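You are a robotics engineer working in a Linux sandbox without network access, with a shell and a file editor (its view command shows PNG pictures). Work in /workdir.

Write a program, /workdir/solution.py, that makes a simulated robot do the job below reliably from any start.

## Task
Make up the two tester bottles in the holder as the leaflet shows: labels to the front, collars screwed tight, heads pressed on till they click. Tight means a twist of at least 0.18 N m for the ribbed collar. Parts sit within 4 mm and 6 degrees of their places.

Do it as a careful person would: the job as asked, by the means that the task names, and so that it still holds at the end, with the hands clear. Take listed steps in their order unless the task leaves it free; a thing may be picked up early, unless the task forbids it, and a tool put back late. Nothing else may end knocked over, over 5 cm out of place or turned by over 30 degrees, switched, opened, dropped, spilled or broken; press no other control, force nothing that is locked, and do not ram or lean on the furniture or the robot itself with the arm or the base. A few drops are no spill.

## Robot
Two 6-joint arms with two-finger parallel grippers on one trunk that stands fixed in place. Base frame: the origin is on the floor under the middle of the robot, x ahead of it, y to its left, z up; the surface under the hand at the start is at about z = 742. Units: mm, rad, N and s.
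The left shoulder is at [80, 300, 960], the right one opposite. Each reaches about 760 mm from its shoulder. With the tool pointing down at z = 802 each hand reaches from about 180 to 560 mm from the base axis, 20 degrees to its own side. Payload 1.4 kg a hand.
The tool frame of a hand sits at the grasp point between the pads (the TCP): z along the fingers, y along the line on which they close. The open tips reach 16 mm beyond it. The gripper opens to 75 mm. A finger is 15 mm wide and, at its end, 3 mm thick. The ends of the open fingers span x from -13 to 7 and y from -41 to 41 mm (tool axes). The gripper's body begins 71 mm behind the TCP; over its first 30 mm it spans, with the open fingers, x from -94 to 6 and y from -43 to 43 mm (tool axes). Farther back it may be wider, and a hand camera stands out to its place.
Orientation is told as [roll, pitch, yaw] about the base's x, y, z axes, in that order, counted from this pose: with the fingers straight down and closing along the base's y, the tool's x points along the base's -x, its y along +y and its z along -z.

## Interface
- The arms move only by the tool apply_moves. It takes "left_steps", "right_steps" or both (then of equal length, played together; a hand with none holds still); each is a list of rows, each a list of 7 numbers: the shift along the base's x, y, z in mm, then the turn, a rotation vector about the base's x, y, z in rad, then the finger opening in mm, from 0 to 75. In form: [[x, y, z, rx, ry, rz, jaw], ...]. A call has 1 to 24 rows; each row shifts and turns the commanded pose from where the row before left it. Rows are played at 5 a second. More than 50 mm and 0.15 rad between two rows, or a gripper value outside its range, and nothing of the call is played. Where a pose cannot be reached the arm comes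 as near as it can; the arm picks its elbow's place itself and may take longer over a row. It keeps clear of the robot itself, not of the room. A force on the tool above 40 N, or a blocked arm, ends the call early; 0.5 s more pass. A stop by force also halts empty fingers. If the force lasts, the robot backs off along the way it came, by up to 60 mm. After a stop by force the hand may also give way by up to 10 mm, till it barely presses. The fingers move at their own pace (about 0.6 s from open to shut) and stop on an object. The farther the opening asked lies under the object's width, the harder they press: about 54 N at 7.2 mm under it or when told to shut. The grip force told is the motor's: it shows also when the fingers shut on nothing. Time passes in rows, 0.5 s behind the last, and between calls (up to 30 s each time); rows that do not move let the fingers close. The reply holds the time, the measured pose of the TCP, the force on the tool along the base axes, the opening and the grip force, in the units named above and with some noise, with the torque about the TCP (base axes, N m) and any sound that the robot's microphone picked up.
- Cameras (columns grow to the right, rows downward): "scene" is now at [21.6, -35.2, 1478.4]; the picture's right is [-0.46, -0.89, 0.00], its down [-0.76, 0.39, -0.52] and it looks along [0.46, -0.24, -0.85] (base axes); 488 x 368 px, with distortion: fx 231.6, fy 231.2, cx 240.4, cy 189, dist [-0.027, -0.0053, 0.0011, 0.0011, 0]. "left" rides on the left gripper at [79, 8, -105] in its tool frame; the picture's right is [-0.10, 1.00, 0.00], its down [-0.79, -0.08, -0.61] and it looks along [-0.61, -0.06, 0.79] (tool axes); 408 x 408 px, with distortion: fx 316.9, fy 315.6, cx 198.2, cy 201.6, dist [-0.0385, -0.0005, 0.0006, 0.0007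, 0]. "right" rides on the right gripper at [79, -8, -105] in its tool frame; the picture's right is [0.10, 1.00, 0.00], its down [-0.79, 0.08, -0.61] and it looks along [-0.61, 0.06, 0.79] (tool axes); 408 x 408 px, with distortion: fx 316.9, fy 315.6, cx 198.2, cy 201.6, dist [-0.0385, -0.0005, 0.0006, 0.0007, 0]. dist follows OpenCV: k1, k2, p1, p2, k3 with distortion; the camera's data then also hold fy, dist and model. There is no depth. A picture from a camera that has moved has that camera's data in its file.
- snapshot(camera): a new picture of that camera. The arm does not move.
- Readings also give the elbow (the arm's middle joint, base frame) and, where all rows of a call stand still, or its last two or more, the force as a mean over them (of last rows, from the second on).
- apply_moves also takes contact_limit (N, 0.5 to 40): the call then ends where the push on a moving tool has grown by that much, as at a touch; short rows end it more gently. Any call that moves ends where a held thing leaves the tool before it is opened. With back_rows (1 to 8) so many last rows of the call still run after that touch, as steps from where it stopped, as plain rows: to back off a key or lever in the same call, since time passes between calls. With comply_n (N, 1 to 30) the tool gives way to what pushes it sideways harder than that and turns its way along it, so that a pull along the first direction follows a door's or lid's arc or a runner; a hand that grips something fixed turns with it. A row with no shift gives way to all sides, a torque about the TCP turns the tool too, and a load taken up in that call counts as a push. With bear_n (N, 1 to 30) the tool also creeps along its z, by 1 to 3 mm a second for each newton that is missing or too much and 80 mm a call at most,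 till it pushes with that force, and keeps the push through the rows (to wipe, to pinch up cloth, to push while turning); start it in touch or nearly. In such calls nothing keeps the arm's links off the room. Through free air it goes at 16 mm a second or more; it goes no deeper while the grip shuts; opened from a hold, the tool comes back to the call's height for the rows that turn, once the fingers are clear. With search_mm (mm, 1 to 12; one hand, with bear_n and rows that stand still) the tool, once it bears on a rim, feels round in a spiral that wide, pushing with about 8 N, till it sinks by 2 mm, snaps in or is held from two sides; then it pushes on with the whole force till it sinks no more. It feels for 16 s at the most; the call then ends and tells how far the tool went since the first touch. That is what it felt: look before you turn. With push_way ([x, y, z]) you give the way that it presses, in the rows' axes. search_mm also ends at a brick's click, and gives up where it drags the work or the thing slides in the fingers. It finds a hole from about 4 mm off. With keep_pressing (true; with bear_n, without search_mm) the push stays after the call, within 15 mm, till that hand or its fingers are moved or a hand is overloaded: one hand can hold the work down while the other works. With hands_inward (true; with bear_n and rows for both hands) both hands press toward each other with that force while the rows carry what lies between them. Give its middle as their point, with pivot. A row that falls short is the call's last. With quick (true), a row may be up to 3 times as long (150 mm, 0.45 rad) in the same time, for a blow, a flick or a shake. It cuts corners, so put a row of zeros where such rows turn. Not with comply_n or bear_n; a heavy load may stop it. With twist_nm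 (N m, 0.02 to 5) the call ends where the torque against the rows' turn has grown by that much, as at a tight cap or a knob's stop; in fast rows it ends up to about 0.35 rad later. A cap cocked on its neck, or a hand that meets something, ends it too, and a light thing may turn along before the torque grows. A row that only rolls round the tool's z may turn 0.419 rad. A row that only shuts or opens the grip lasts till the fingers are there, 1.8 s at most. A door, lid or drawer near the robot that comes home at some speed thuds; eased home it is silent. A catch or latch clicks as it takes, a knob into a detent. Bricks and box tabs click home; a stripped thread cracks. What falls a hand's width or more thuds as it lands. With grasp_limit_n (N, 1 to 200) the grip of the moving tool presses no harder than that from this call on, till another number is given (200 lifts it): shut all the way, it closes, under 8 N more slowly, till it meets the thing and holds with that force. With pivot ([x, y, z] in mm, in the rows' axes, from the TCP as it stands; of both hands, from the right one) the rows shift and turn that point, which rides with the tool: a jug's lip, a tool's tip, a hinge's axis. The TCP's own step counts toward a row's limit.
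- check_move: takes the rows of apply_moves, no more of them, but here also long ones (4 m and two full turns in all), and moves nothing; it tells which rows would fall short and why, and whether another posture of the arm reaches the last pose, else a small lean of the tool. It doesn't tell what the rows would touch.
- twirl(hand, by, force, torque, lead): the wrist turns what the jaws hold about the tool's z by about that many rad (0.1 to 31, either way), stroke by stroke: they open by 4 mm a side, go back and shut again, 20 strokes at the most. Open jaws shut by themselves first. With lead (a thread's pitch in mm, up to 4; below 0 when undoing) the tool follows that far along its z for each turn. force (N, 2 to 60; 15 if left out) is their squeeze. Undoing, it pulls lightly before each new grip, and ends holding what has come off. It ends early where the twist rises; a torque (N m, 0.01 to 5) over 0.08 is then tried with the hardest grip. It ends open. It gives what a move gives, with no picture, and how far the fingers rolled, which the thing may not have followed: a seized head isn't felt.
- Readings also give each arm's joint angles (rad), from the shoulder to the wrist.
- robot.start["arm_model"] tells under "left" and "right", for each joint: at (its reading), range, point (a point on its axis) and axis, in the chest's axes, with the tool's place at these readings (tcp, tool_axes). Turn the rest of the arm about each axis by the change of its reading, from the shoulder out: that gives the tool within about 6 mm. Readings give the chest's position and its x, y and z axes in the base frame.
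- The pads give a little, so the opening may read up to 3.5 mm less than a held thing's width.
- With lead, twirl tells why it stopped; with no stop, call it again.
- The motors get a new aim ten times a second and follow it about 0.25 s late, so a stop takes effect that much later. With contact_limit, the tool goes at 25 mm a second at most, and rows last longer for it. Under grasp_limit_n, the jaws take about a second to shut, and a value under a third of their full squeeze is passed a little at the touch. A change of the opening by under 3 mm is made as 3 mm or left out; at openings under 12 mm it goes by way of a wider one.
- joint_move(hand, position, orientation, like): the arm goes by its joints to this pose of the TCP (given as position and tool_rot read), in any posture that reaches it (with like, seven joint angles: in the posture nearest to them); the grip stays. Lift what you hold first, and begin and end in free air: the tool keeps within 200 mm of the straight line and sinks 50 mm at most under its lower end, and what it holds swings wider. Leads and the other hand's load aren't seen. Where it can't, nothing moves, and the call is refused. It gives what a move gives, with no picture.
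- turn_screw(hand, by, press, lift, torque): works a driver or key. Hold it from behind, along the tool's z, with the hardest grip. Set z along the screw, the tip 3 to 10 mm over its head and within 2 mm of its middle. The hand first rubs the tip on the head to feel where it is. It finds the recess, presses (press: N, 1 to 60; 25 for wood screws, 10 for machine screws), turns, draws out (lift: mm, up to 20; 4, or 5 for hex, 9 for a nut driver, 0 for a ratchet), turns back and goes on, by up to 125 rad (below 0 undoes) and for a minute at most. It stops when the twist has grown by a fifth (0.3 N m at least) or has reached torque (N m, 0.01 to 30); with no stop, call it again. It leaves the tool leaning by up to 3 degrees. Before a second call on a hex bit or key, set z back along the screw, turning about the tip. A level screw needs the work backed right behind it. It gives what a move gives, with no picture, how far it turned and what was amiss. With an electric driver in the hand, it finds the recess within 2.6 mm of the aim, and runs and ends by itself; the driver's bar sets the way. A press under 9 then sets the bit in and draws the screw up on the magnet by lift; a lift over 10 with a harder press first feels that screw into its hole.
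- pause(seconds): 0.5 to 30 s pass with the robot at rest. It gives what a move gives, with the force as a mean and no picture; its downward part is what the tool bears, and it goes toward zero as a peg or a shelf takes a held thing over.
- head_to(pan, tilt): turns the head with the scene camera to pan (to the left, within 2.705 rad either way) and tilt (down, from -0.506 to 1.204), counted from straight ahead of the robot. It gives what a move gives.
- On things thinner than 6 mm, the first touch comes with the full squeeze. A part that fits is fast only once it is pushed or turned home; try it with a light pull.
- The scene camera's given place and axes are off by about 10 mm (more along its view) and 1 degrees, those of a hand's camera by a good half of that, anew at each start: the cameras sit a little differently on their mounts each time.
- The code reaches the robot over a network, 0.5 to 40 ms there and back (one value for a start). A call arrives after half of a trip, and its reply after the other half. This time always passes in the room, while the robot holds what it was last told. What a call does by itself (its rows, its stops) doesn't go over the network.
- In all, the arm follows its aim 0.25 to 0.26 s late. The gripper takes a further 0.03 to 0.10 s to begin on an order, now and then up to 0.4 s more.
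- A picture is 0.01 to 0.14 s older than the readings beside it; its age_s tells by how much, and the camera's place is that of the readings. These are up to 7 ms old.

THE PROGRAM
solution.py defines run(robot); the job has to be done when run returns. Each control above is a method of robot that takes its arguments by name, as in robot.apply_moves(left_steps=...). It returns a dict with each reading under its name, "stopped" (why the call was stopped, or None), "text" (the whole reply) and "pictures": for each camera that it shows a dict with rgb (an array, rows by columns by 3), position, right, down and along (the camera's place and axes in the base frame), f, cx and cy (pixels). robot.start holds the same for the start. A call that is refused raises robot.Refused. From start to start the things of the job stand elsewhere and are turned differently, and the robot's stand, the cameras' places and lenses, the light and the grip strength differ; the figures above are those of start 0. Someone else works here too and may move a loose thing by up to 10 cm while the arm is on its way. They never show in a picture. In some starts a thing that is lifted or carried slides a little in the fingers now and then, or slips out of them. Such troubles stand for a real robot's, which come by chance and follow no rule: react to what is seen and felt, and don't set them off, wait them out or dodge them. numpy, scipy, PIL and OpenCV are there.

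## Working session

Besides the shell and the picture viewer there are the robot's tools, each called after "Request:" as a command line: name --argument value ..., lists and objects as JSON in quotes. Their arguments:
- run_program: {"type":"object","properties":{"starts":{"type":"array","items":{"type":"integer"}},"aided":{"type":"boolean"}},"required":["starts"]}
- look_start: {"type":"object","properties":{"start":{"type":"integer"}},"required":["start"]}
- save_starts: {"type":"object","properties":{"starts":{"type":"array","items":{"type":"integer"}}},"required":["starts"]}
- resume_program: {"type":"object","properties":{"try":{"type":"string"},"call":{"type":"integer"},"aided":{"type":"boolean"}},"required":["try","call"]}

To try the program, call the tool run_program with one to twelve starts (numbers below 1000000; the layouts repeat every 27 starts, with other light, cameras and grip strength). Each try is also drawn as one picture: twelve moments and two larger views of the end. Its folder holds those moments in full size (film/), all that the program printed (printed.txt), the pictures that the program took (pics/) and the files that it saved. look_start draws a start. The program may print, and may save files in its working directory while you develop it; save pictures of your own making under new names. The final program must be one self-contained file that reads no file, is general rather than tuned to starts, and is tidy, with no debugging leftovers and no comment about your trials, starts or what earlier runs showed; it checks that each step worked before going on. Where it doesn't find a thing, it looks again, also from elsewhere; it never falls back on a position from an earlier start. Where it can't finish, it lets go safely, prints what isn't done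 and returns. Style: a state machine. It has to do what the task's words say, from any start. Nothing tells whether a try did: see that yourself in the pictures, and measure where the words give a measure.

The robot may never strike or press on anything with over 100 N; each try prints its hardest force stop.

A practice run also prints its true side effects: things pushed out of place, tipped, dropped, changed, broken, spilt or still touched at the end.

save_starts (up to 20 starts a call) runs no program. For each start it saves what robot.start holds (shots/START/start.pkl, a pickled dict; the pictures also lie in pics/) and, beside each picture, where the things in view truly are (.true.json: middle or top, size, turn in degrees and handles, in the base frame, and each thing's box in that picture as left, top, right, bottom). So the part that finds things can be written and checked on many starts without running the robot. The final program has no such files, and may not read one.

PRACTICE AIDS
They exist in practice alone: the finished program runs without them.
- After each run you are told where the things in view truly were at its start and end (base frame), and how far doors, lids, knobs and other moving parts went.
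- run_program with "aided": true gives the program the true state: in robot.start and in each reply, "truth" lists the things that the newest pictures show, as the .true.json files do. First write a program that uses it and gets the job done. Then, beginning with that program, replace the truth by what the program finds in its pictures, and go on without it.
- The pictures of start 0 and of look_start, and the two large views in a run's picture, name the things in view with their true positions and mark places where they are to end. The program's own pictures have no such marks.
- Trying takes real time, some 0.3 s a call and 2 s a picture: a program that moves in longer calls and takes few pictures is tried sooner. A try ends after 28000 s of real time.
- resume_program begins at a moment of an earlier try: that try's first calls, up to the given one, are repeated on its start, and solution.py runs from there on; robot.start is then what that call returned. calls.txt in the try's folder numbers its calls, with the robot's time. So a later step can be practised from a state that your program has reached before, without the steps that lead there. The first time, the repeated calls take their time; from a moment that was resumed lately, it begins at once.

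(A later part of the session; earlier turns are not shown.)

```bash
cd /workdir && sed -n 1,420p src/j_job*
```

```text
# ------------------------------------------------------------------------------------------ job

BOTTLE_HOLDS = (Hold(height=147, width=23.4, force=25, pad=(-2, 0, 4)),)
RING_HOLDS = (Hold(height=10.5, width=36.5, force=12, pad=(0, 0, 9)),)
PUMP_HOLDS = (Hold(height=166, width=11.4, force=20, pad=(-1, 0, 6)),
              Hold(height=128, width=13.6, force=20, pad=(0, 0, 11), spare=True),
              *(Hold(height=height, width=5.1, force=20, pad=(0, 0, 12), spare=True) for height in (95, 55, 15)))
COLLAR_HOLDS = (Hold(height=13, width=32, force=20, pad=(-1, 0, 7)),
                Hold(height=10, width=32, force=20, pad=(0, 0, 10.5), spare=True))
HEAD_HOLDS = (Hold(height=16, width=24, force=30, pad=(-1, 0, 6), azimuths=(-20, -10, 0, 10, 20, 160, 170, 180, 190, 200)),
              Hold(height=14.5, width=24, force=20, pad=(0, 0, 12), azimuths=(-130, -50, 0, 50, 130, 180), spare=True),
              Hold(height=3, width=16.6, force=20, pad=(0, 0, 11), spare=True))
PUMP_SEAT = NECK_TOP - FLANGE
RACK_PLACES = shift([(RACK_X, y, RACK_TOP - FLANGE) for y in (RACK_HOLE_Y, -RACK_HOLE_Y)])
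THREAD_LENGTH, THREAD_PITCH = 6.0, 3.0
FIRM_GRIP, HARDEST_PRESS, EMPTY_GAP = 45, 31, 2
SCREWING, PROVING = (29, 0.45), (11, 0.38)  # the pace of a stroke and the twist that ends it
PROOFS = 3  # how often in a row a tight collar has to withstand the twist anew
SKID = 1 * DEG  # how far the hand may turn in such a proof, for each stroke that the collar has withstood
STILL = 0.6 * DEG  # a collar that seems to turn less than this has stayed
SNAP_TURN = 2 * DEG  # how far a head turns clockwise as it goes home
SETBACKS_PER_STEP, PICKS_PER_STEP = 8, 16


def leaflet(world):
    """The steps in the leaflet's order, the green bottle's part before the pink one's."""
    steps = [Step(bottle, BOTTLE_HOLDS, world.holder, shift((POCKET_X, y, PLATE_TOP)), (POCKET_TOP - PLATE_TOP,))
             for bottle, y in zip(world.bottles, (POCKET_Y, -POCKET_Y))]
    for parts, holds, seat, gates, proud in ((world.rings, RING_HOLDS, SHOULDER_TOP, (NECK_TOP - SHOULDER_TOP,), 0),
                                             (world.pumps, PUMP_HOLDS, PUMP_SEAT, (FLANGE + 2, 36), 0),
                                             (world.collars, COLLAR_HOLDS, NECK_TOP - 15, (53, 35, 25, 16), THREAD_LENGTH),
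                                             (world.heads, HEAD_HOLDS, PUMP_SEAT + STEM_STEP, (STEM_TOP - STEM_STEP,), 0)):
        steps += [Step(part, holds, bottle, shift(seat * Z), gates, proud) for part, bottle in zip(parts, world.bottles)]
    return steps


class State(Enum):
    SURVEY = auto()
    INSPECT = auto()
    CHOOSE = auto()
    LOCATE = auto()
    PICK = auto()
    RAKE = auto()
    HAND_OVER = auto()
    SET_ASIDE = auto()
    CARRY = auto()
    INSERT = auto()
    PRESS = auto()
    RELEASE = auto()
    CHECK = auto()
    TIGHTEN = auto()
    RECOVER = auto()
    FINISH = auto()
    DONE = auto()


class Job:
    """The state machine. Each state is a method that gives the next state, or raises Trouble."""

    def __init__(self, robot):
        self.robot, self.world = robot, World(robot.start)
        self.planner = Planner(self.world)
        self.hands = {arm: Hand(robot, self.planner, arm) for arm in self.world.arms.values()}
        self.eyes = Eyes(robot, self.planner, self.hands)
        self.steps = leaflet(self.world)
        self.step, self.transfer = self.steps[0], None
        self.state = self.fallback = State.SURVEY
        self.failures = (Trouble, robot.Refused, ValueError)

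    @property
    def hand(self):
        return self.hands[self.transfer.arm]

    @property
    def helper(self):
        return self.hands[self.world.other(self.transfer.arm)]

    def run(self):
        while self.state is not State.DONE:
            self.advance()

    def advance(self):
        try:
            self.state = getattr(self, self.state.name.lower())()
        except self.failures as trouble:
            print(f"{self.step}: {trouble}")
            self.step.setbacks += 1
            self.state = State.RECOVER if self.step.setbacks <= SETBACKS_PER_STEP else State.FINISH

    def survey(self):
        """Clears the view and finds the large things with the head's camera, or else with the raised hands."""
        world, (left, right) = self.world, self.hands.values()
        for hand in (left, right):
            hand.swing()
            self.eyes.set_camera(hand.arm)
        wanted = [world.holder, world.pump_board, *world.bottles, world.bottle_board]
        for thing in wanted:
            world.lose(thing)
        for hand, angle in ((None, 0), (None, 25), (None, -25), (left, -20), (right, -20), (None, 10), (None, -10)):
            if hand:
                hand.swing(angle * DEG)
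                self.eyes.look(hand.arm.name)
            else:
                self.robot.head_to(pan=angle * DEG, tilt=1.0)
                self.eyes.look("scene")
            if all(thing.known or self.eyes.find(thing, origin(world.holder.pose) if world.holder.known else BENCH_MIDDLE, 480)
                   for thing in wanted):
                for bottle in world.bottles:
                    self.eyes.find(bottle, origin(bottle.pose), 50)
                self.fallback = State.INSPECT
                return State.INSPECT
            if hand:
                hand.swing()
        raise Trouble(f"the {next(thing.name for thing in wanted if not thing.known)} is not to be seen")

    def inspect(self):
        """Looks at the work with each hand, which finds the small parts and the arm's own errors."""
        world = self.world
        for arm, board, parts in ((world.arms["left"], world.bottle_board, world.rings),
                                  (world.arms["right"], world.pump_board, world.collars + world.heads)):
            middle = carry(world.holder.pose, 30 * Z)
            for part in parts:
                world.lose(part, board.pose)
            self.hands[world.other(arm)].park()
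            self.eyes.go_and_look(arm, middle, distance=400, behind=[world.holder])
            for aside in (-25 * DEG, 25 * DEG):
                spot = carry(board.pose, 60 * Z)
                matches = self.eyes.go_and_look(arm, spot, arm.bearing(spot) + aside, 300)
                for part in parts:
                    if not part.known or matches[part].due > 30 and matches[part].share < 0.65:
                        self.eyes.find(part, spot, 220)
            if board is world.pump_board:
                for pump, place in zip(world.pumps, board.pose @ RACK_PLACES):
                    world.put(pump, place, spread((1, 1, 0), (1.5, 1.5, 0.3)), board, frame=place @ shift(FLANGE * Z))
                self.eyes.go_and_look(arm, carry(board.pose, (RACK_X, 0, RACK_TOP)), distance=260, dip=20 * DEG, behind=[board])
            for aside in (-30 * DEG, 30 * DEG):
                self.eyes.go_and_look(arm, middle, arm.bearing(middle) + aside, 240, behind=[world.holder])
            self.hands[arm].park()
        self.fallback = State.CHOOSE
        return State.CHOOSE

    def choose(self):
        """Takes the first step that is not done, after a glance whether the large things still stand where they did."""
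        step = next((step for step in self.steps if not step.done), None)
        if step is None:
            return State.FINISH
        self.step = step
        self.eyes.glance("scene")
        if step.placed:
            return State.TIGHTEN
        if not step.part.known:
            return State.LOCATE
        if not step.part.hand:
            return State.PICK
        if self.transfer.stop is None:
            return State.CARRY
        return State.HAND_OVER if self.transfer.sequel else State.SET_ASIDE

    def views_of(self, point, dip, behind=()):
        """Brings one hand's camera after the other to see a point."""
        for arm in sorted(self.hands, key=lambda arm: -arm.side * point[1]):
            self.hands[self.world.other(arm)].park()
            azimuth = arm.bearing(point) + self.world.random.normal(0, 0.15 * self.step.setbacks)
            if self.eyes.go_and_look(arm, point, azimuth, 260, dip, behind):
                yield arm

    def locate(self):
        """Searches for the part: in the seat or the rack that it may have dropped into, then on the bench, from
        the place where it was last seen outward."""
        world, step, part = self.world, self.step, self.step.part
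        last = carry(part.pose, part.shape.middle) * (X + Y) + origin(world.table.pose) * Z
        nests = [(step.base, step.seat @ shift(step.proud * Z), State.CHECK)]
        nests += [(world.pump_board, place, State.PICK) for pump, place in zip(world.pumps, RACK_PLACES) if pump is part]
        for base, place, onward in nests:
            pinch = place @ shift(step.hold.height * Z)
            if np.linalg.norm((origin(base.pose @ pinch) - last)[:2]) < 70:
                for _ in self.views_of(origin(base.pose @ pinch), 25 * DEG, [base, *world.stack_on(base)]):
                    if self.eyes.confirm(part, base.pose @ place, base.pose @ pinch, base):
                        return onward
        for spot in self.search_spots(last):
            for arm in self.views_of(spot + 55 * Z, 55 * DEG):
                if any(self.eyes.examine(arm, part, hint) for hint in self.eyes.hints(part, spot, 250)):
                    return State.PICK
        raise Trouble("it is nowhere to be seen")

    def search_spots(self, last):
        """Where to look: at the last place, where the head's camera makes the part out, and round about."""
        yield last
        for hand in self.hands.values():
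            hand.park()
        self.eyes.look("scene")
        yield from self.eyes.hints(self.step.part, last, 450)
        yield from last + 170 * compass(6)

    def pick(self):
        """Grips the part and lifts it free."""
        self.step.picks += 1
        if self.step.picks > PICKS_PER_STEP:
            raise Trouble("no grip on it has served")
        if not self.plan_transfer():
            return State.RAKE
        self.helper.park()
        self.grasp(self.transfer)
        self.hand.move(shift(self.planner.lift_height(self.step.part) * Z) @ self.hand.arm.pose)
        return State.CHOOSE

    def grasp(self, transfer):
        """Goes up to the part under the hand's camera and shuts the fingers on it."""
        world, part = self.world, self.step.part
        hand, arm, hold, grip = self.hands[transfer.arm], transfer.arm, transfer.hold, transfer.grip
        hand.open(min(hand.opening, hold.opening))
        hand.travel(backed_off(part.pose @ grip))
        hand.open(hold.opening)
        world.loosen(part, spread((0, 0, 3), (2, 2, 0)), shift(origin(part.pose @ grip)))
        self.expect(self.eyes.glance(arm.name)[part].good)
        self.check_nozzle(self.eyes.picture)
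        hand.move(backed_off(part.pose @ grip, 18))
        self.expect(not self.eyes.look(arm.name)[part].bad)
        hand.settle(part.pose @ grip, 0.8)
        self.expect(not self.eyes.look(arm.name)[part].bad)
        hand.shut(hold.force)
        if not -5 < arm.gap - hold.width < 2 or arm.gap < EMPTY_GAP:
            self.step.misses += (arm.pose,)
            raise Trouble("the fingers missed it")
        self.transfer = transfer
        self.take_up()

    def plan_transfer(self):
        """Finds a grip, if need be with a narrow opening or a spare hold. Of two parts that are alike,
        the other may go first."""
        step = self.step
        alike = [each for each in self.steps if each.part.shape is step.part.shape and each.part.known and not each.placed]
        for spares, slack, each in itertools.product((False, True), (16, 8), alike):
            self.transfer = cheapest(self.planner.transfer(replace(step, part=each.part), replace(hold, slack=slack))
                                     for hold in step.holds if (hold.spare or each.toppled) == spares)
            if self.transfer:
                step.part, each.part = each.part, step.part
                return True
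        return False

    def rake(self):
        """Draws a part that can't be gripped where it is into the open with the shut fingers."""
        part, stroke = self.step.part, self.planner.rake(self.step)
        if not stroke:
            self.world.lose(part)
            raise Trouble("it can't be got at")
        arm, (outside, *tools), run = stroke
        hand, ways = self.hands[arm], shift(-origin(part.pose)) @ tools
        self.hands[self.world.other(arm)].park()
        hand.open(0.0)
        hand.travel(outside)
        for way in ways:
            self.eyes.look(arm.name)
            hand.move(shift(origin(part.pose)) @ way, 6)
        hand.move(outside)
        self.world.lose(part, shift(run) @ part.pose)
        return State.LOCATE

    def expect(self, seen):
        """A part that is not seen at its place is given up for lost, unless a hand holds it."""
        if not seen:
            if not self.step.part.hand:
                self.world.lose(self.step.part)
            raise Trouble("it is not where it was")

    def check_nozzle(self, *pictures):
        if self.step.part in self.world.heads and not self.eyes.heading_holds(self.step.part, pictures):
            raise Trouble("its nozzle points another way than it seemed")

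    def take_up(self):
        """Enters the part as held: the fingers have brought its axis into their middle plane."""
        part, arm = self.step.part, self.transfer.arm
        across, pinch = arm.pose[:3, 1], carry(part.pose, self.transfer.hold.height * Z)
        centred = aligned(part.pose, z_axis(part.pose) - across * (across @ z_axis(part.pose)), pinch)
        centred = shift(across * (across @ (origin(arm.pose) - pinch))) @ centred
        self.world.put(part, centred, spread(3, (1.5, 0.7, 1.5)), beside=arm, hand=arm, frame=arm.pose)

    def tool_for(self, goal):
        """The tool pose that brings the held part to a goal; a round part keeps its heading."""
        part = self.step.part
        if part.shape.round:
            goal = pose(aligned(part.pose, z_axis(goal))[:3, :3], origin(goal))
        return goal @ inverse(part.local)

    def watch(self, sway=0.0):
        """Looks with both hands how the held part sits in the fingers and over its base, which a touch may sway."""
        world, part, base, tool = self.world, self.step.part, self.step.base, self.hand.arm.pose
        if base in world.bottles:
            world.jostle(world.stack_on(base), spread((0.5, 0.5, 0.3), (0.3, 0.3, 0)), base.pose)
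            world.tie(base, world.holder, aligned(base.pose, z_axis(world.holder.pose)), spread((sway + 0.1, sway + 0.1, 90), 100))
        self.world.loosen(part, spread(0.7, 0.4), tool)
        return [self.eyes.track(part, hand.arm.name, spread((2, 6, 2), (3, 1, 3)), tool) for hand in (self.hand, self.helper)]

    def bring_helper(self, points, behind, goal):
        """Has the free hand look at the held part from the side, clear of the working arm's way to a goal and back."""
        arm, tool = self.transfer.arm, self.tool_for(goal)
        tools = [*stepped(arm.pose, np.linspace(0, 1, 5)[:, None] * step_between(arm.pose, tool)), backed_off(tool),
                 *turn_about(origin(tool), Z, np.array([-4, 4]) * DEG) @ tool]
        swept = [body for joints in arm.solve(np.array(tools)) for body in arm.bulk_at(joints, self.transfer.hold.opening)]
        facing = np.arctan2(-arm.pose[0, 1], arm.pose[1, 1])
        return self.eyes.go_and_look(self.helper.arm, points, facing + arm.side * 85 * DEG, 220, 20 * DEG, behind, swept)

    def hand_over(self):
        """Holds a part that was picked up the wrong way round out to the other hand."""
        part, giver, hold = self.step.part, self.hand, self.transfer.hold
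        self.helper.park()
        giver.travel(self.transfer.stop @ self.transfer.grip)
        self.world.loosen(part, spread((2, 6, 2), (2, 0.5, 2)), giver.arm.pose)
        self.bring_helper(carry(part.pose, self.step.hold.height * Z), [part], part.pose)
        if not any(match.good for match in self.watch()):
            raise Trouble("it can't be made out in the fingers")
        picks = [[0 if arm is giver.arm else np.inf] for arm in self.hands]
        meeting = self.planner.handover(self.step, hold, inverse(part.local)[None], np.array(picks))
        if meeting is None:
            return State.SET_ASIDE
        self.helper.park()
        giver.travel(meeting.stop @ meeting.grip)
        self.grasp(meeting.sequel)
        giver.open(hold.opening)
        giver.withdraw()
        return State.CHOOSE

    def set_aside(self):
        """Puts the part down on the table, to take it again with another grip."""
        part, hand, stop = self.step.part, self.hand, self.transfer.stop
        if stop is None or self.transfer.sequel:
            if part in self.world.pumps and not self.transfer.hold.spare and self.hang_up():
                return State.CHOOSE
            stop = self.planner.nearest_stop(part, self.transfer.hold)
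        self.helper.park()
        hand.travel(shift(30 * Z) @ stop @ inverse(part.local))
        self.bring_helper(carry(part.pose, part.shape.middle), [part], stop)
        self.watch()
        hand.move(self.tool_for(shift(6 * Z) @ stop), 6)
        self.watch()
        hand.move(self.tool_for(stop), 3)
        self.let_go()
        self.world.set_down(part, stop, 3)
        hand.withdraw()
        if not self.eyes.look(hand.arm.name)[part].good or self.step.setbacks > 1:
            self.world.lose(part)
        return State.CHOOSE

    def hang_up(self):
        """Puts a pump back into its rack; tells whether the hand could reach that."""
        step, world = self.step, self.world
        self.step = replace(step, base=world.pump_board, seat=RACK_PLACES[world.pumps.index(step.part)])
        try:
            if self.carry() is State.INSERT:
                self.insert()
                self.release()
                self.check()
        finally:
            self.step = step
        return not step.part.hand

    def let_go(self):
        part, hand = self.step.part, self.hand
        self.world.put(part, part.pose, spread(2, 2), beside=part, frame=hand.arm.pose)
        hand.open(self.transfer.hold.opening)

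    def carry(self):
        """Brings the part over its seat."""
        step, hand, arm = self.step, self.hand, self.transfer.arm
        part, rise = step.part, step.entry + self.planner.HOVER
        tools = step.goal @ turn(Z, np.arange(0, 360, 5) * DEG if part.shape.round else np.zeros(1)) @ inverse(part.local)
        stack = self.world.stack_on(step.base)
        cost = self.planner.handling_cost(arm, tools, rise, self.transfer.hold, stack + [part])
        if not np.isfinite(cost.min()):
            return State.SET_ASIDE
        self.helper.park()
        hand.travel(shift(rise * Z) @ tools[cost.argmin()])
        self.world.jostle(stack, (1 + step.setbacks) * spread((0, 0, 1), (1, 1, 0)), step.base.pose)
        self.world.loosen(part, spread((1, 3, 1), (1.5, 0.3, 1.5)), arm.pose)
        mouth = carry(step.goal, np.outer(step.entry + np.array([-10, 0, 15]), Z))
        if self.bring_helper(mouth, stack + [part], step.goal)[step.base].bad:
            raise Trouble(f"the {step.base.name} is not where it was")
        if not any(match.good for match in self.watch()):
            raise Trouble("it can't be made out in the fingers")
        if np.linalg.norm(step_between(arm.pose, self.tool_for(step.goal))[:3]) > 14 * DEG:
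            raise Trouble("it has turned in the fingers")
        return State.PRESS if part in self.world.heads else State.INSERT

    def line_up(self, above):
        """Steers the held part by sight to a pose in the frame of its seat."""
        for _ in range(4):
            self.hand.settle(self.tool_for(self.step.goal @ above), 0.7)
            self.watch()
            if np.linalg.norm((origin(self.step.offset) - origin(above))[:2]) < 1:
                break

    def insert(self):
        """Lowers the part through each narrow place; where it catches, it is lifted and tried a little aside."""
        step, hand = self.step, self.hand
        for gate in step.gates:
            for tries, aside in enumerate([0 * Z, 0 * Z, *1.3 * compass(4)]):
                if tries or gate == step.entry or np.linalg.norm(origin(step.offset) - (gate + 4) * Z) > 1.5:
                    self.line_up(shift((gate + 4) * Z + aside))
                hand.move(self.tool_for(step.goal @ shift((gate - 6) * Z + aside)), 5)
                self.watch(sway=2)
                if origin(step.offset)[2] < gate - 2:
                    break
            else:
                raise Trouble("it catches on the way to its seat")
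        hand.move(self.tool_for(step.goal @ shift((step.proud + 0.3) * Z)), 5)
        return State.RELEASE

    def press(self):
        """Presses the head on until it clicks. It can't be turned after that, so its nozzle is checked first."""
        step, hand, ahead = self.step, self.hand, turn(Z, SNAP_TURN)
        hand.shut(FIRM_GRIP)
        self.eyes.look(hand.arm.name)
        close_view = self.eyes.picture
        self.check_nozzle(self.eyes.snapshot(self.helper.arm.name), close_view)
        self.line_up(ahead @ shift((step.entry + 3) * Z))
        hand.move(self.tool_for(step.goal @ ahead @ shift((step.entry - 2) * Z)), 3)
        home = self.tool_for(step.goal @ ahead)
        step.done = hand.press(home, HARDEST_PRESS)
        hand.move(home)
```

```bash
cd /workdir && sed -n 420,560p src/j_job*; cat src/h_eyes.py src/g_hands.py
```

```text
        hand.move(home)
        return State.RELEASE

    def release(self):
        self.world.jostle(self.world.stack_on(self.step.base), spread((0, 0, 0.5), (0.7, 0.7, 0)), self.step.base.pose)
        self.let_go()
        self.hand.withdraw()
        return State.CHECK

    def check(self):
        """Sees whether the part stays at its seat; the head's camera has the best view of a label."""
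        step, world = self.step, self.world
        if step.part in world.bottles:
            self.eyes.look("scene")
        pinch = step.part.pose @ shift(step.hold.height * Z)
        matches = [self.eyes.track(step.part, arm.name, spread(5, 4), pinch)
                   for arm in sorted(self.hands, key=lambda arm: -np.linalg.norm(origin(arm.pose) - origin(pinch)))]
        seen = any(match.good for match in matches)
        self.expect(seen or step.done)
        if not seen or not step.sits(step.proud):
            raise Trouble("it does not sit right")
        if step.part in world.heads and not step.done and origin(step.offset)[2] > 1.2:
            raise Trouble("it did not click")
        world.tie(step.part, step.base, self.levelled(step.proud), spread((0.3, 0.3, 30), (3, 3, 0.4)))
        step.placed, step.done = True, not step.proud
        return State.CHOOSE

    def levelled(self, height):
        """The part's pose at a height over its seat, turned as it is now."""
        goal = self.step.goal
        return pose(aligned(self.step.part.pose, z_axis(goal))[:3, :3], carry(goal, height * Z))

    def tighten(self):
        """Takes the collar with a grip that has room to turn, and screws it tight."""
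        step, world = self.step, self.world
        arm, tools = self.planner.stroke(step)
        hand, grips = self.hands[arm], inverse(step.goal) @ tools
        self.transfer = Transfer(arm, step.hold, grips[0])
        self.helper.park()
        hand.open(min(hand.opening, step.hold.opening))
        hand.travel(backed_off(shift(step.proud * Z) @ tools[0]))
        hand.open(step.hold.opening)
        world.jostle(world.stack_on(step.base), step.setbacks * spread(0.5, (1, 1, 0)), step.base.pose)
        step.placed = not self.eyes.track(step.part, arm.name, spread(1, (1, 1, step.proud)), step.goal).bad
        self.expect(step.placed)
        proud = np.clip(origin(step.offset)[2], 0, step.proud)
        hand.move(shift(proud * Z) @ step.goal @ grips[0])
        self.eyes.look(arm.name)
        tight = self.screw(grips, proud)
        hand.withdraw()
        world.jostle(world.stack_on(step.base), spread((0.1, 0.1, 2), (1.5, 1.5, 0)), step.base.pose)
        for each in self.steps:
            if each.base is step.base and each.placed:
                play = 1.2 if each.part in world.rings else 0.4
                world.put(each.part, each.goal, spread((0.2, 0.2, 0), (play, play, 2 if each is step else 0.3)), step.base,
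                          frame=step.goal)
        if not self.eyes.look(arm.name)[step.part].good or not step.sits() or not tight:
            raise Trouble("it did not go down tight")
        step.done = True
        return State.CHOOSE

    def screw(self, grips, proud):
        """Turns the collar stroke by stroke until it keeps withstanding the twist from a new grip and is seen to stay
        as the fingers let go; tells whether it came to that. The longer it has withstood, the more the pads may skid."""
        step, hand, arm = self.step, self.hand, self.hand.arm
        swept, withstood = np.abs(np.unwrap(heading(grips)) - heading(grips[0])), []
        for _ in range(int(6 * np.pi / swept[-1]) + 10 * PROOFS):
            heights = np.maximum(proud - swept / (2 * np.pi) * THREAD_PITCH, 0)
            hand.shut(FIRM_GRIP)
            start = arm.pose
            resisted = hand.twist(shift(np.outer(heights - 0.7 * (proud > 0), Z)) @ step.goal @ grips, *(PROVING if withstood else SCREWING))
            turned = -heading(arm.pose @ inverse(start))
            withstood, proud = ([*withstood, turned], 0.0) if resisted else ([], heights[-1])
            self.world.put(step.part, self.levelled(proud), spread(0, 0), beside=step.part)
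            leeway = SKID * len(withstood)
            if len(withstood) > PROOFS and max(withstood[-PROOFS:]) < leeway and self.spring_back() < STILL + leeway / 40:
                return True
            hand.open(step.hold.opening)
            hand.follow(arm.solve(shift(proud * Z) @ step.goal @ grips[swept <= max(turned, 0)][::-1]), 45)
        return False

    def spring_back(self):
        """Lets go of a tight collar and sees how far its ribs and the bottle turn at that."""
        step, hand = self.step, self.hand
        angle, ribs = self.eyes.turning(step.part, step.base, hand.arm.name)
        hand.open(step.hold.opening)
        new_angle, new_ribs = self.eyes.turning(step.part, step.base, hand.arm.name)
        reach = len(ribs) // RIBS // 2
        slip = max(range(-reach, reach), key=lambda places: np.roll(ribs, places) @ new_ribs)
        return np.hypot(2 * np.pi * slip / len(ribs), new_angle - angle)

    def recover(self):
        """Gets the hands clear after a setback, and notes a part that has left the fingers. A head that is on its
        stem is never pulled at; any other part that keeps giving trouble is taken anew."""
        step = self.step
        hands = sorted(self.hands.values(), key=lambda hand: hand.load is not None)
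        for hand in hands:
            hand.keep_still()
            if hand.load and hand.arm.gap < EMPTY_GAP:
                self.world.lose(hand.load)
            if hand.load in self.world.heads and step.is_in():
                return State.RELEASE
            with contextlib.suppress(Trouble):
                hand.get_clear()
        if step.part.hand and step.setbacks % 2 == 0:
            return State.SET_ASIDE
        for hand in hands:
            if not hand.load:
                hand.park()
        return self.fallback

    def finish(self):
        """Puts down what is still held, draws the hands clear and tells what is not done."""
        for means in (self.release,) if self.step.is_in() else (self.set_aside, self.release):
            with contextlib.suppress(*self.failures):
                if self.step.part.hand:
                    means()
        for hand in self.hands.values():
            with contextlib.suppress(*self.failures):
                hand.get_clear()
                hand.park()
        undone = [str(step) for step in self.steps if not (step.placed and step.done)]
        print("Not done: " + "; ".join(undone) if undone else "Both testers are made up.")
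        return State.DONE


def run(robot):
    Job(robot).run()
# -------------------------------------------------------------------------------------- looking

class Eyes:
    """Takes pictures, keeps the world up to date with them, and searches for what is missing."""

    def __init__(self, robot, planner, hands):
        self.robot, self.planner, self.world, self.hands = robot, planner, planner.world, hands
        self.picture = None

    def snapshot(self, camera):
        self.picture = Picture(camera, self.robot.snapshot(camera=camera)["pictures"][camera])
        return self.world.attend(self.picture)

    def look(self, camera):
        """Updates all known things from a new picture and tells how each matched."""
        known = [thing for thing in self.world.things if thing.known and thing is not self.world.table]
        matches = collections.defaultdict(Match, self.world.observe(self.snapshot(camera), known))
        for bottle in self.world.bottles:
            if matches[bottle].share > 0.4 and self.label_is_behind(bottle):
                self.world.put(bottle, bottle.pose @ turn(Z, np.pi), spread(0, 0), beside=bottle, hand=bottle.hand)
        return matches

    def label_is_behind(self, bottle):
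        """Whether the latest picture shows a bottle's label on the side that is taken for its back."""
        picture, camera = self.picture, self.world.camera_pose(self.picture)
        facing = unit(carry(inverse(bottle.pose), origin(camera)) - 80 * Z)[0]
        patch = carry(bottle.pose, [(19.5 * np.sign(facing), y, z) for y in (-10, 0, 10) for z in range(60, 111, 5)])
        sight, pixels = patch - origin(camera), picture.project(carry(inverse(camera), patch))
        depth = cast(self.world.in_sight(picture.camera, [bottle]), origin(camera), unit(sight), shrink=-4)[0]
        shown = picture.shows(pixels) & (depth > np.linalg.norm(sight, axis=1))
        if abs(facing) < 0.3 or shown.sum() < 9:
            return False
        dye = sample(picture.tone, pixels[shown, None])[:, 0, 1] / PAINT_TONE[bottle.shape.paint, 1]
        return np.mean(dye > 0.55 if facing < 0 else np.abs(dye) < 0.3) > 0.8

    def track(self, thing, camera, slack, frame):
        """Looks at a thing that may have shifted by the slack; tells how it matched."""
        world = self.world
        match = self.look(camera)[thing]
        if match.due >= 10 and match.share < 0.78:
            memory = world.remember()
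            world.loosen(thing, slack, frame)
            shifted = world.observe(self.picture, [thing])[thing]
            if shifted.good and shifted.share > match.share + 0.08 and shifted.due > 0.7 * match.due:
                return shifted
            world.recall(memory)
        return match

    def glance(self, camera):
        """Looks, and searches anew for whatever stands loose and does not match any more."""
        matches = self.look(camera)
        for thing, match in matches.items():
            if match.due >= 40 and match.share < 0.5 and self.world.stands_loose(thing):
                self.find(thing, origin(thing.pose), 140)
        return matches

    def heading_holds(self, thing, pictures):
        """Tries a thing at all headings in some pictures, and turns it if clearly more of its edges show at another."""
        world, trials = self.world, []
        before, front = world.remember(), thing.pose[:3, 0]
        for angle, doubt in [(0, 0)] + [(angle, 1) for angle in range(0, 360, 20)]:
            world.put(thing, thing.pose @ turn(Z, angle * DEG), doubt * spread((0, 0, 8), (1, 1, 0)), thing, thing.hand)
            matches = [world.observe(picture, [thing])[thing] for picture in pictures]
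            holds = angle_between(thing.pose[:3, 0], front) < 12 * DEG
            trials.append((sum(match.due * (match.share - 0.5) for match in matches) + 5 * holds, holds, world.remember()))
            world.recall(before)
        _, holds, memory = max(trials, key=lambda trial: trial[0])
        world.recall(before if holds else memory)
        return holds

    def turning(self, collar, bottle, camera):
        """Looks how a bottle is turned in the holder, and how the light and shade of its collar's ribs run round it."""
        world, memory, outward = self.world, self.world.remember(), compass(50 * RIBS)
        world.jostle(world.stack_on(bottle), spread((0.7, 0.7, 3), (1.2, 1.2, 0.3)), bottle.pose)
        world.loosen(collar, spread(0, 0.4))
        self.look(camera)
        frame = pose(aligned(world.holder.pose, z_axis(bottle.pose))[:3, :3], origin(collar.pose))
        in_camera = inverse(world.camera_pose(self.picture)) @ frame
        side = carry(in_camera, RIB_RADIUS * outward[:, None] + np.outer(np.arange(3, 15, 0.5), Z))
        tone = sample(self.picture.tone, self.picture.project(side))[..., 0].mean(1)
        facing = np.maximum(outward @ unit(origin(inverse(in_camera)) * (X + Y)) - 0.5, 0)
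        angle = heading(inverse(frame) @ bottle.pose)
        world.recall(memory)
        return angle, (tone - gaussian_filter1d(tone, 12, mode="wrap")) * np.sqrt(facing)

    def confirm(self, thing, at, frame, beside):
        """Tries whether the latest picture shows a thing at about this pose, and enters it there if so."""
        memory = self.world.remember()
        self.world.put(thing, at, spread((3, 3, 10), (2, 2, 4)), beside, frame=frame)
        match = self.world.observe(self.picture, [thing])[thing]
        if match.due < 30 or match.share < 0.65:
            self.world.recall(memory)
        return thing.known

    def find(self, thing, near, radius):
        """Looks for a thing in the latest picture."""
        return Finder(self.world, [self.picture], thing, near, radius).find()

    def hints(self, thing, near, radius):
        """Where a thing seems to be in the latest picture."""
        return Finder(self.world, [self.picture], thing, near, radius).hints()

    def examine(self, arm, thing, spot):
        """Looks for a thing at a spot from three sides, which tells how it lies."""
        azimuth = arm.bearing(spot) + self.world.random.normal(0, 0.15)
        pictures = [self.picture for aside, dip in ((-45, 35), (45, 35), (0, 60))
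                    if self.go_and_look(arm, spot + 10 * Z, azimuth + aside * DEG, 250, dip * DEG)]
        return bool(pictures) and Finder(self.world, pictures, thing, spot, 120).find()

    def go_and_look(self, arm, points, azimuth=None, distance=280, dip=45 * DEG, behind=(), mate=None):
        """Brings a hand's camera to see some points; gives the matches, none if there is no such view.
        The mate are the other arm's bodies, if it is going to move."""
        hand, points = self.hands[arm], np.atleast_2d(points)
        azimuth = arm.bearing(points.mean(0)) if azimuth is None else azimuth
        tool = self.planner.viewpoint(arm, points, azimuth, distance, hand.margin() + 10, dip, behind, mate)
        if tool is None:
            return collections.defaultdict(Match)
        hand.travel(tool)
        hand.open(WIDE_OPEN)
        return self.look(arm.name)

    def set_camera(self, arm):
        """Finds how a hand's camera sits on its mount from the outline of the fingers."""
        for opening in (35, WIDE_OPEN):
            self.hands[arm].open(opening)
            self.world.observe(self.snapshot(arm.name), [arm])
# --------------------------------------------------------------------------------------- moving

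class Hand:
    """Moves one arm and its fingers. Poses are the tool's true ones, as far as the world knows them."""
    ROWS = 24
    PARKED = 50 * DEG
    GIVE_PER_NM = 1 / np.array([80, 80, 80, 10, 10, 10]) + Arm.SAG_PER_NM

    def __init__(self, robot, planner, arm):
        self.robot, self.planner, self.world, self.arm = robot, planner, planner.world, arm
        self.aim, self.opening, self.reply = arm.read_pose, WIDE_OPEN, robot.start

    @property
    def load(self):
        return next((thing for thing in self.world.things if thing.hand is self.arm), None)

    def play(self, aims, **options):
        """Leads the commanded pose through some aims, a row for each."""
        poses = np.array([self.aim, *aims])
        steps = step_between(poses[:-1], poses[1:])
        rows = np.column_stack([steps[:, 3:], steps[:, :3], [self.opening] * len(steps)]).tolist()
        for first in range(0, len(rows), self.ROWS):
            self.reply = self.robot.apply_moves(**{self.arm.name + "_steps": rows[first:first + self.ROWS]}, **options)
            for arm in self.world.arms.values():
                arm.take_readings(self.reply)
            if self.reply["stopped"] or "short" in self.reply["text"]:
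                self.aim = self.arm.read_pose
                raise Trouble(f"the {self.arm.name} arm {self.reply['stopped'] or 'fell short'}")
        self.aim = poses[-1]

    def lag(self):
        """How far the tool stands from its aim: under 3 mm in free air, more where it touches something."""
        return np.linalg.norm(origin(self.aim) - origin(self.arm.read_pose))

    def bearing(self):
        """The force with which the tool presses down."""
        return self.reply[self.arm.name + "_contact_force"][2]

    def follow(self, joints, stride, **options):
        """Moves along a close row of joint readings, by up to stride mm a row and gentler at both ends."""
        joints = np.vstack([joints_for(self.arm.side, self.aim), joints])
        if joint_room(joints).min() < min(0, joint_room(joints[0])):
            raise Trouble(f"the {self.arm.name} arm is at the end of its reach")
        poses = link_frames(self.arm.side, joints)[-1]
        pieces = step_between(poses[:-1], poses[1:])
        lengths = np.maximum(np.linalg.norm(pieces[:, 3:], axis=1), 330 * np.linalg.norm(pieces[:, :3], axis=1))
        covered = np.concatenate([[0], np.cumsum(lengths)])
        pace = np.ones(int(covered[-1] / stride) + 2)
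        pace[[0, -1]] = 0.5
        marks = np.cumsum(pace) / pace.sum() * covered[-1]
        self.play(link_frames(self.arm.side, np.column_stack([np.interp(marks, covered, joint) for joint in joints.T]))[-1], **options)
        if self.lag() < 3:
            self.aim = stepped(self.aim, 0.3 * step_between(self.aim, self.arm.read_pose))

    def move(self, tool, stride=12):
        """Moves straight to a pose."""
        start = self.arm.frames(joints_for(self.arm.side, self.aim))[-1]
        self.follow(self.arm.solve(stepped(start, np.linspace(0, 1, 30)[1:, None] * step_between(start, tool))), stride)

    def withdraw(self, tool=None):
        """Backs off, or moves straight to a pose, with the tool turned as much as the arm's reach needs."""
        turns = np.array(sorted(itertools.product(range(-15, 16, 5), repeat=3), key=np.linalg.norm)) * DEG
        ends = stepped(backed_off(self.arm.pose) if tool is None else tool, np.hstack([turns, 0 * turns]))
        self.move(ends[np.argmax(joint_room(self.arm.solve(ends)) > 0.02)])

    def get_clear(self):
        """Lifts the load free; without one, opens the fingers and backs off from whatever is close."""
        arm = self.arm
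        if self.load:
            self.withdraw(shift(self.planner.lift_height(self.load) * Z) @ arm.pose)
        elif min(self.planner.clearance(arm, arm.joints)) < 12:
            self.open(self.opening or min(arm.gap + 12, WIDE_OPEN))
            self.withdraw()

    def settle(self, tool, within):
        """Moves to a pose and works off what the joints' friction leaves over; it stays higher if it bears on something."""
        for _ in range(4):
            self.move(tool, 8)
            if self.bearing() > 7:
                tool = shift(1.5 * Z) @ tool
            elif np.linalg.norm((origin(tool) - origin(self.arm.pose)) * [1, 1, 0.5]) < within:
                break

    def twist(self, tools, stride, torque):
        """Turns what is gripped along a row of poses; tells whether the twist rose to the torque."""
        try:
            self.follow(self.arm.solve(tools[1:]), stride, twist_nm=torque)
        except Trouble:
            if "torque" not in (self.reply["stopped"] or ""):
                raise
            return True
        return False

    def press(self, tool, newtons):
        """Presses straight down through a pose, harder and harder up to a force; tells whether it clicked.
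        The aim leads by what each soft joint gives, so that the tool does not swerve."""
        arm = self.arm
        for push in np.arange(1.0, 30, 1.5):
            sunk = np.clip(origin(tool)[2] - origin(arm.pose)[2], -10, 20)
            torques = push * np.concatenate([np.cross(Z, origin(arm.pose)), -Z]) @ arm.joint_twists() / 1000
            self.follow([arm.solve(shift(-sunk * Z) @ tool) + self.GIVE_PER_NM * torques], 10)
            if any(sound in str(self.reply.get("heard")) for sound in ("snap", "click")):
                return True
            if self.bearing() > newtons:
                break
        return False

    def margin(self):
        """The room to keep on a free way, given how well the hand's place among the things is known."""
        return 15 + 3 * np.linalg.norm(self.world.doubt(self.world.holder, self.arm, self.arm.pose)[3:])

    def sweep(self, waypoints, stride=40):
        """Moves through free air by the joints, after which the tool stands at its aim."""
        self.follow(np.vstack([np.linspace(a, b, 40)[1:] for a, b in zip(waypoints, waypoints[1:])]), stride)
        lag = self.lag()
        if lag > 3:
            self.aim = self.arm.read_pose
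        return lag

    def travel(self, tool):
        """Goes to a pose on a free way."""
        for _ in range(2):
            if self.sweep(self.planner.route(self.arm, self.arm.solve(tool), self.margin()), 28 if self.load else 40) < 6:
                return
        raise Trouble(f"the {self.arm.name} arm is held up")

    def rest_pose(self, azimuth):
        return self.arm.foot @ turn(Z, azimuth) @ shift((270, 0, 80)) @ leaning(0, 15 * DEG)

    def swing(self, outward=PARKED):
        """Draws the hand up and in, then swings it round: safe before anything is known of the bench."""
        side = self.arm.side
        poses = np.array([self.rest_pose(-side * self.arm.joints[0]), self.rest_pose(side * outward)])
        self.sweep([self.arm.joints, *joints_for(side, poses)])

    def park(self):
        home = self.rest_pose(self.arm.side * self.PARKED)
        if np.linalg.norm(origin(home) - origin(self.arm.pose)) > 60:
            self.travel(home)

    def keep_still(self):
        self.play([self.aim] * 2)

    def open(self, opening):
        if self.opening != opening:
            self.opening = opening
            self.keep_still()

    def shut(self, force):
        self.opening = 0.0
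        self.play([self.aim] * 3, grasp_limit_n=force)
```

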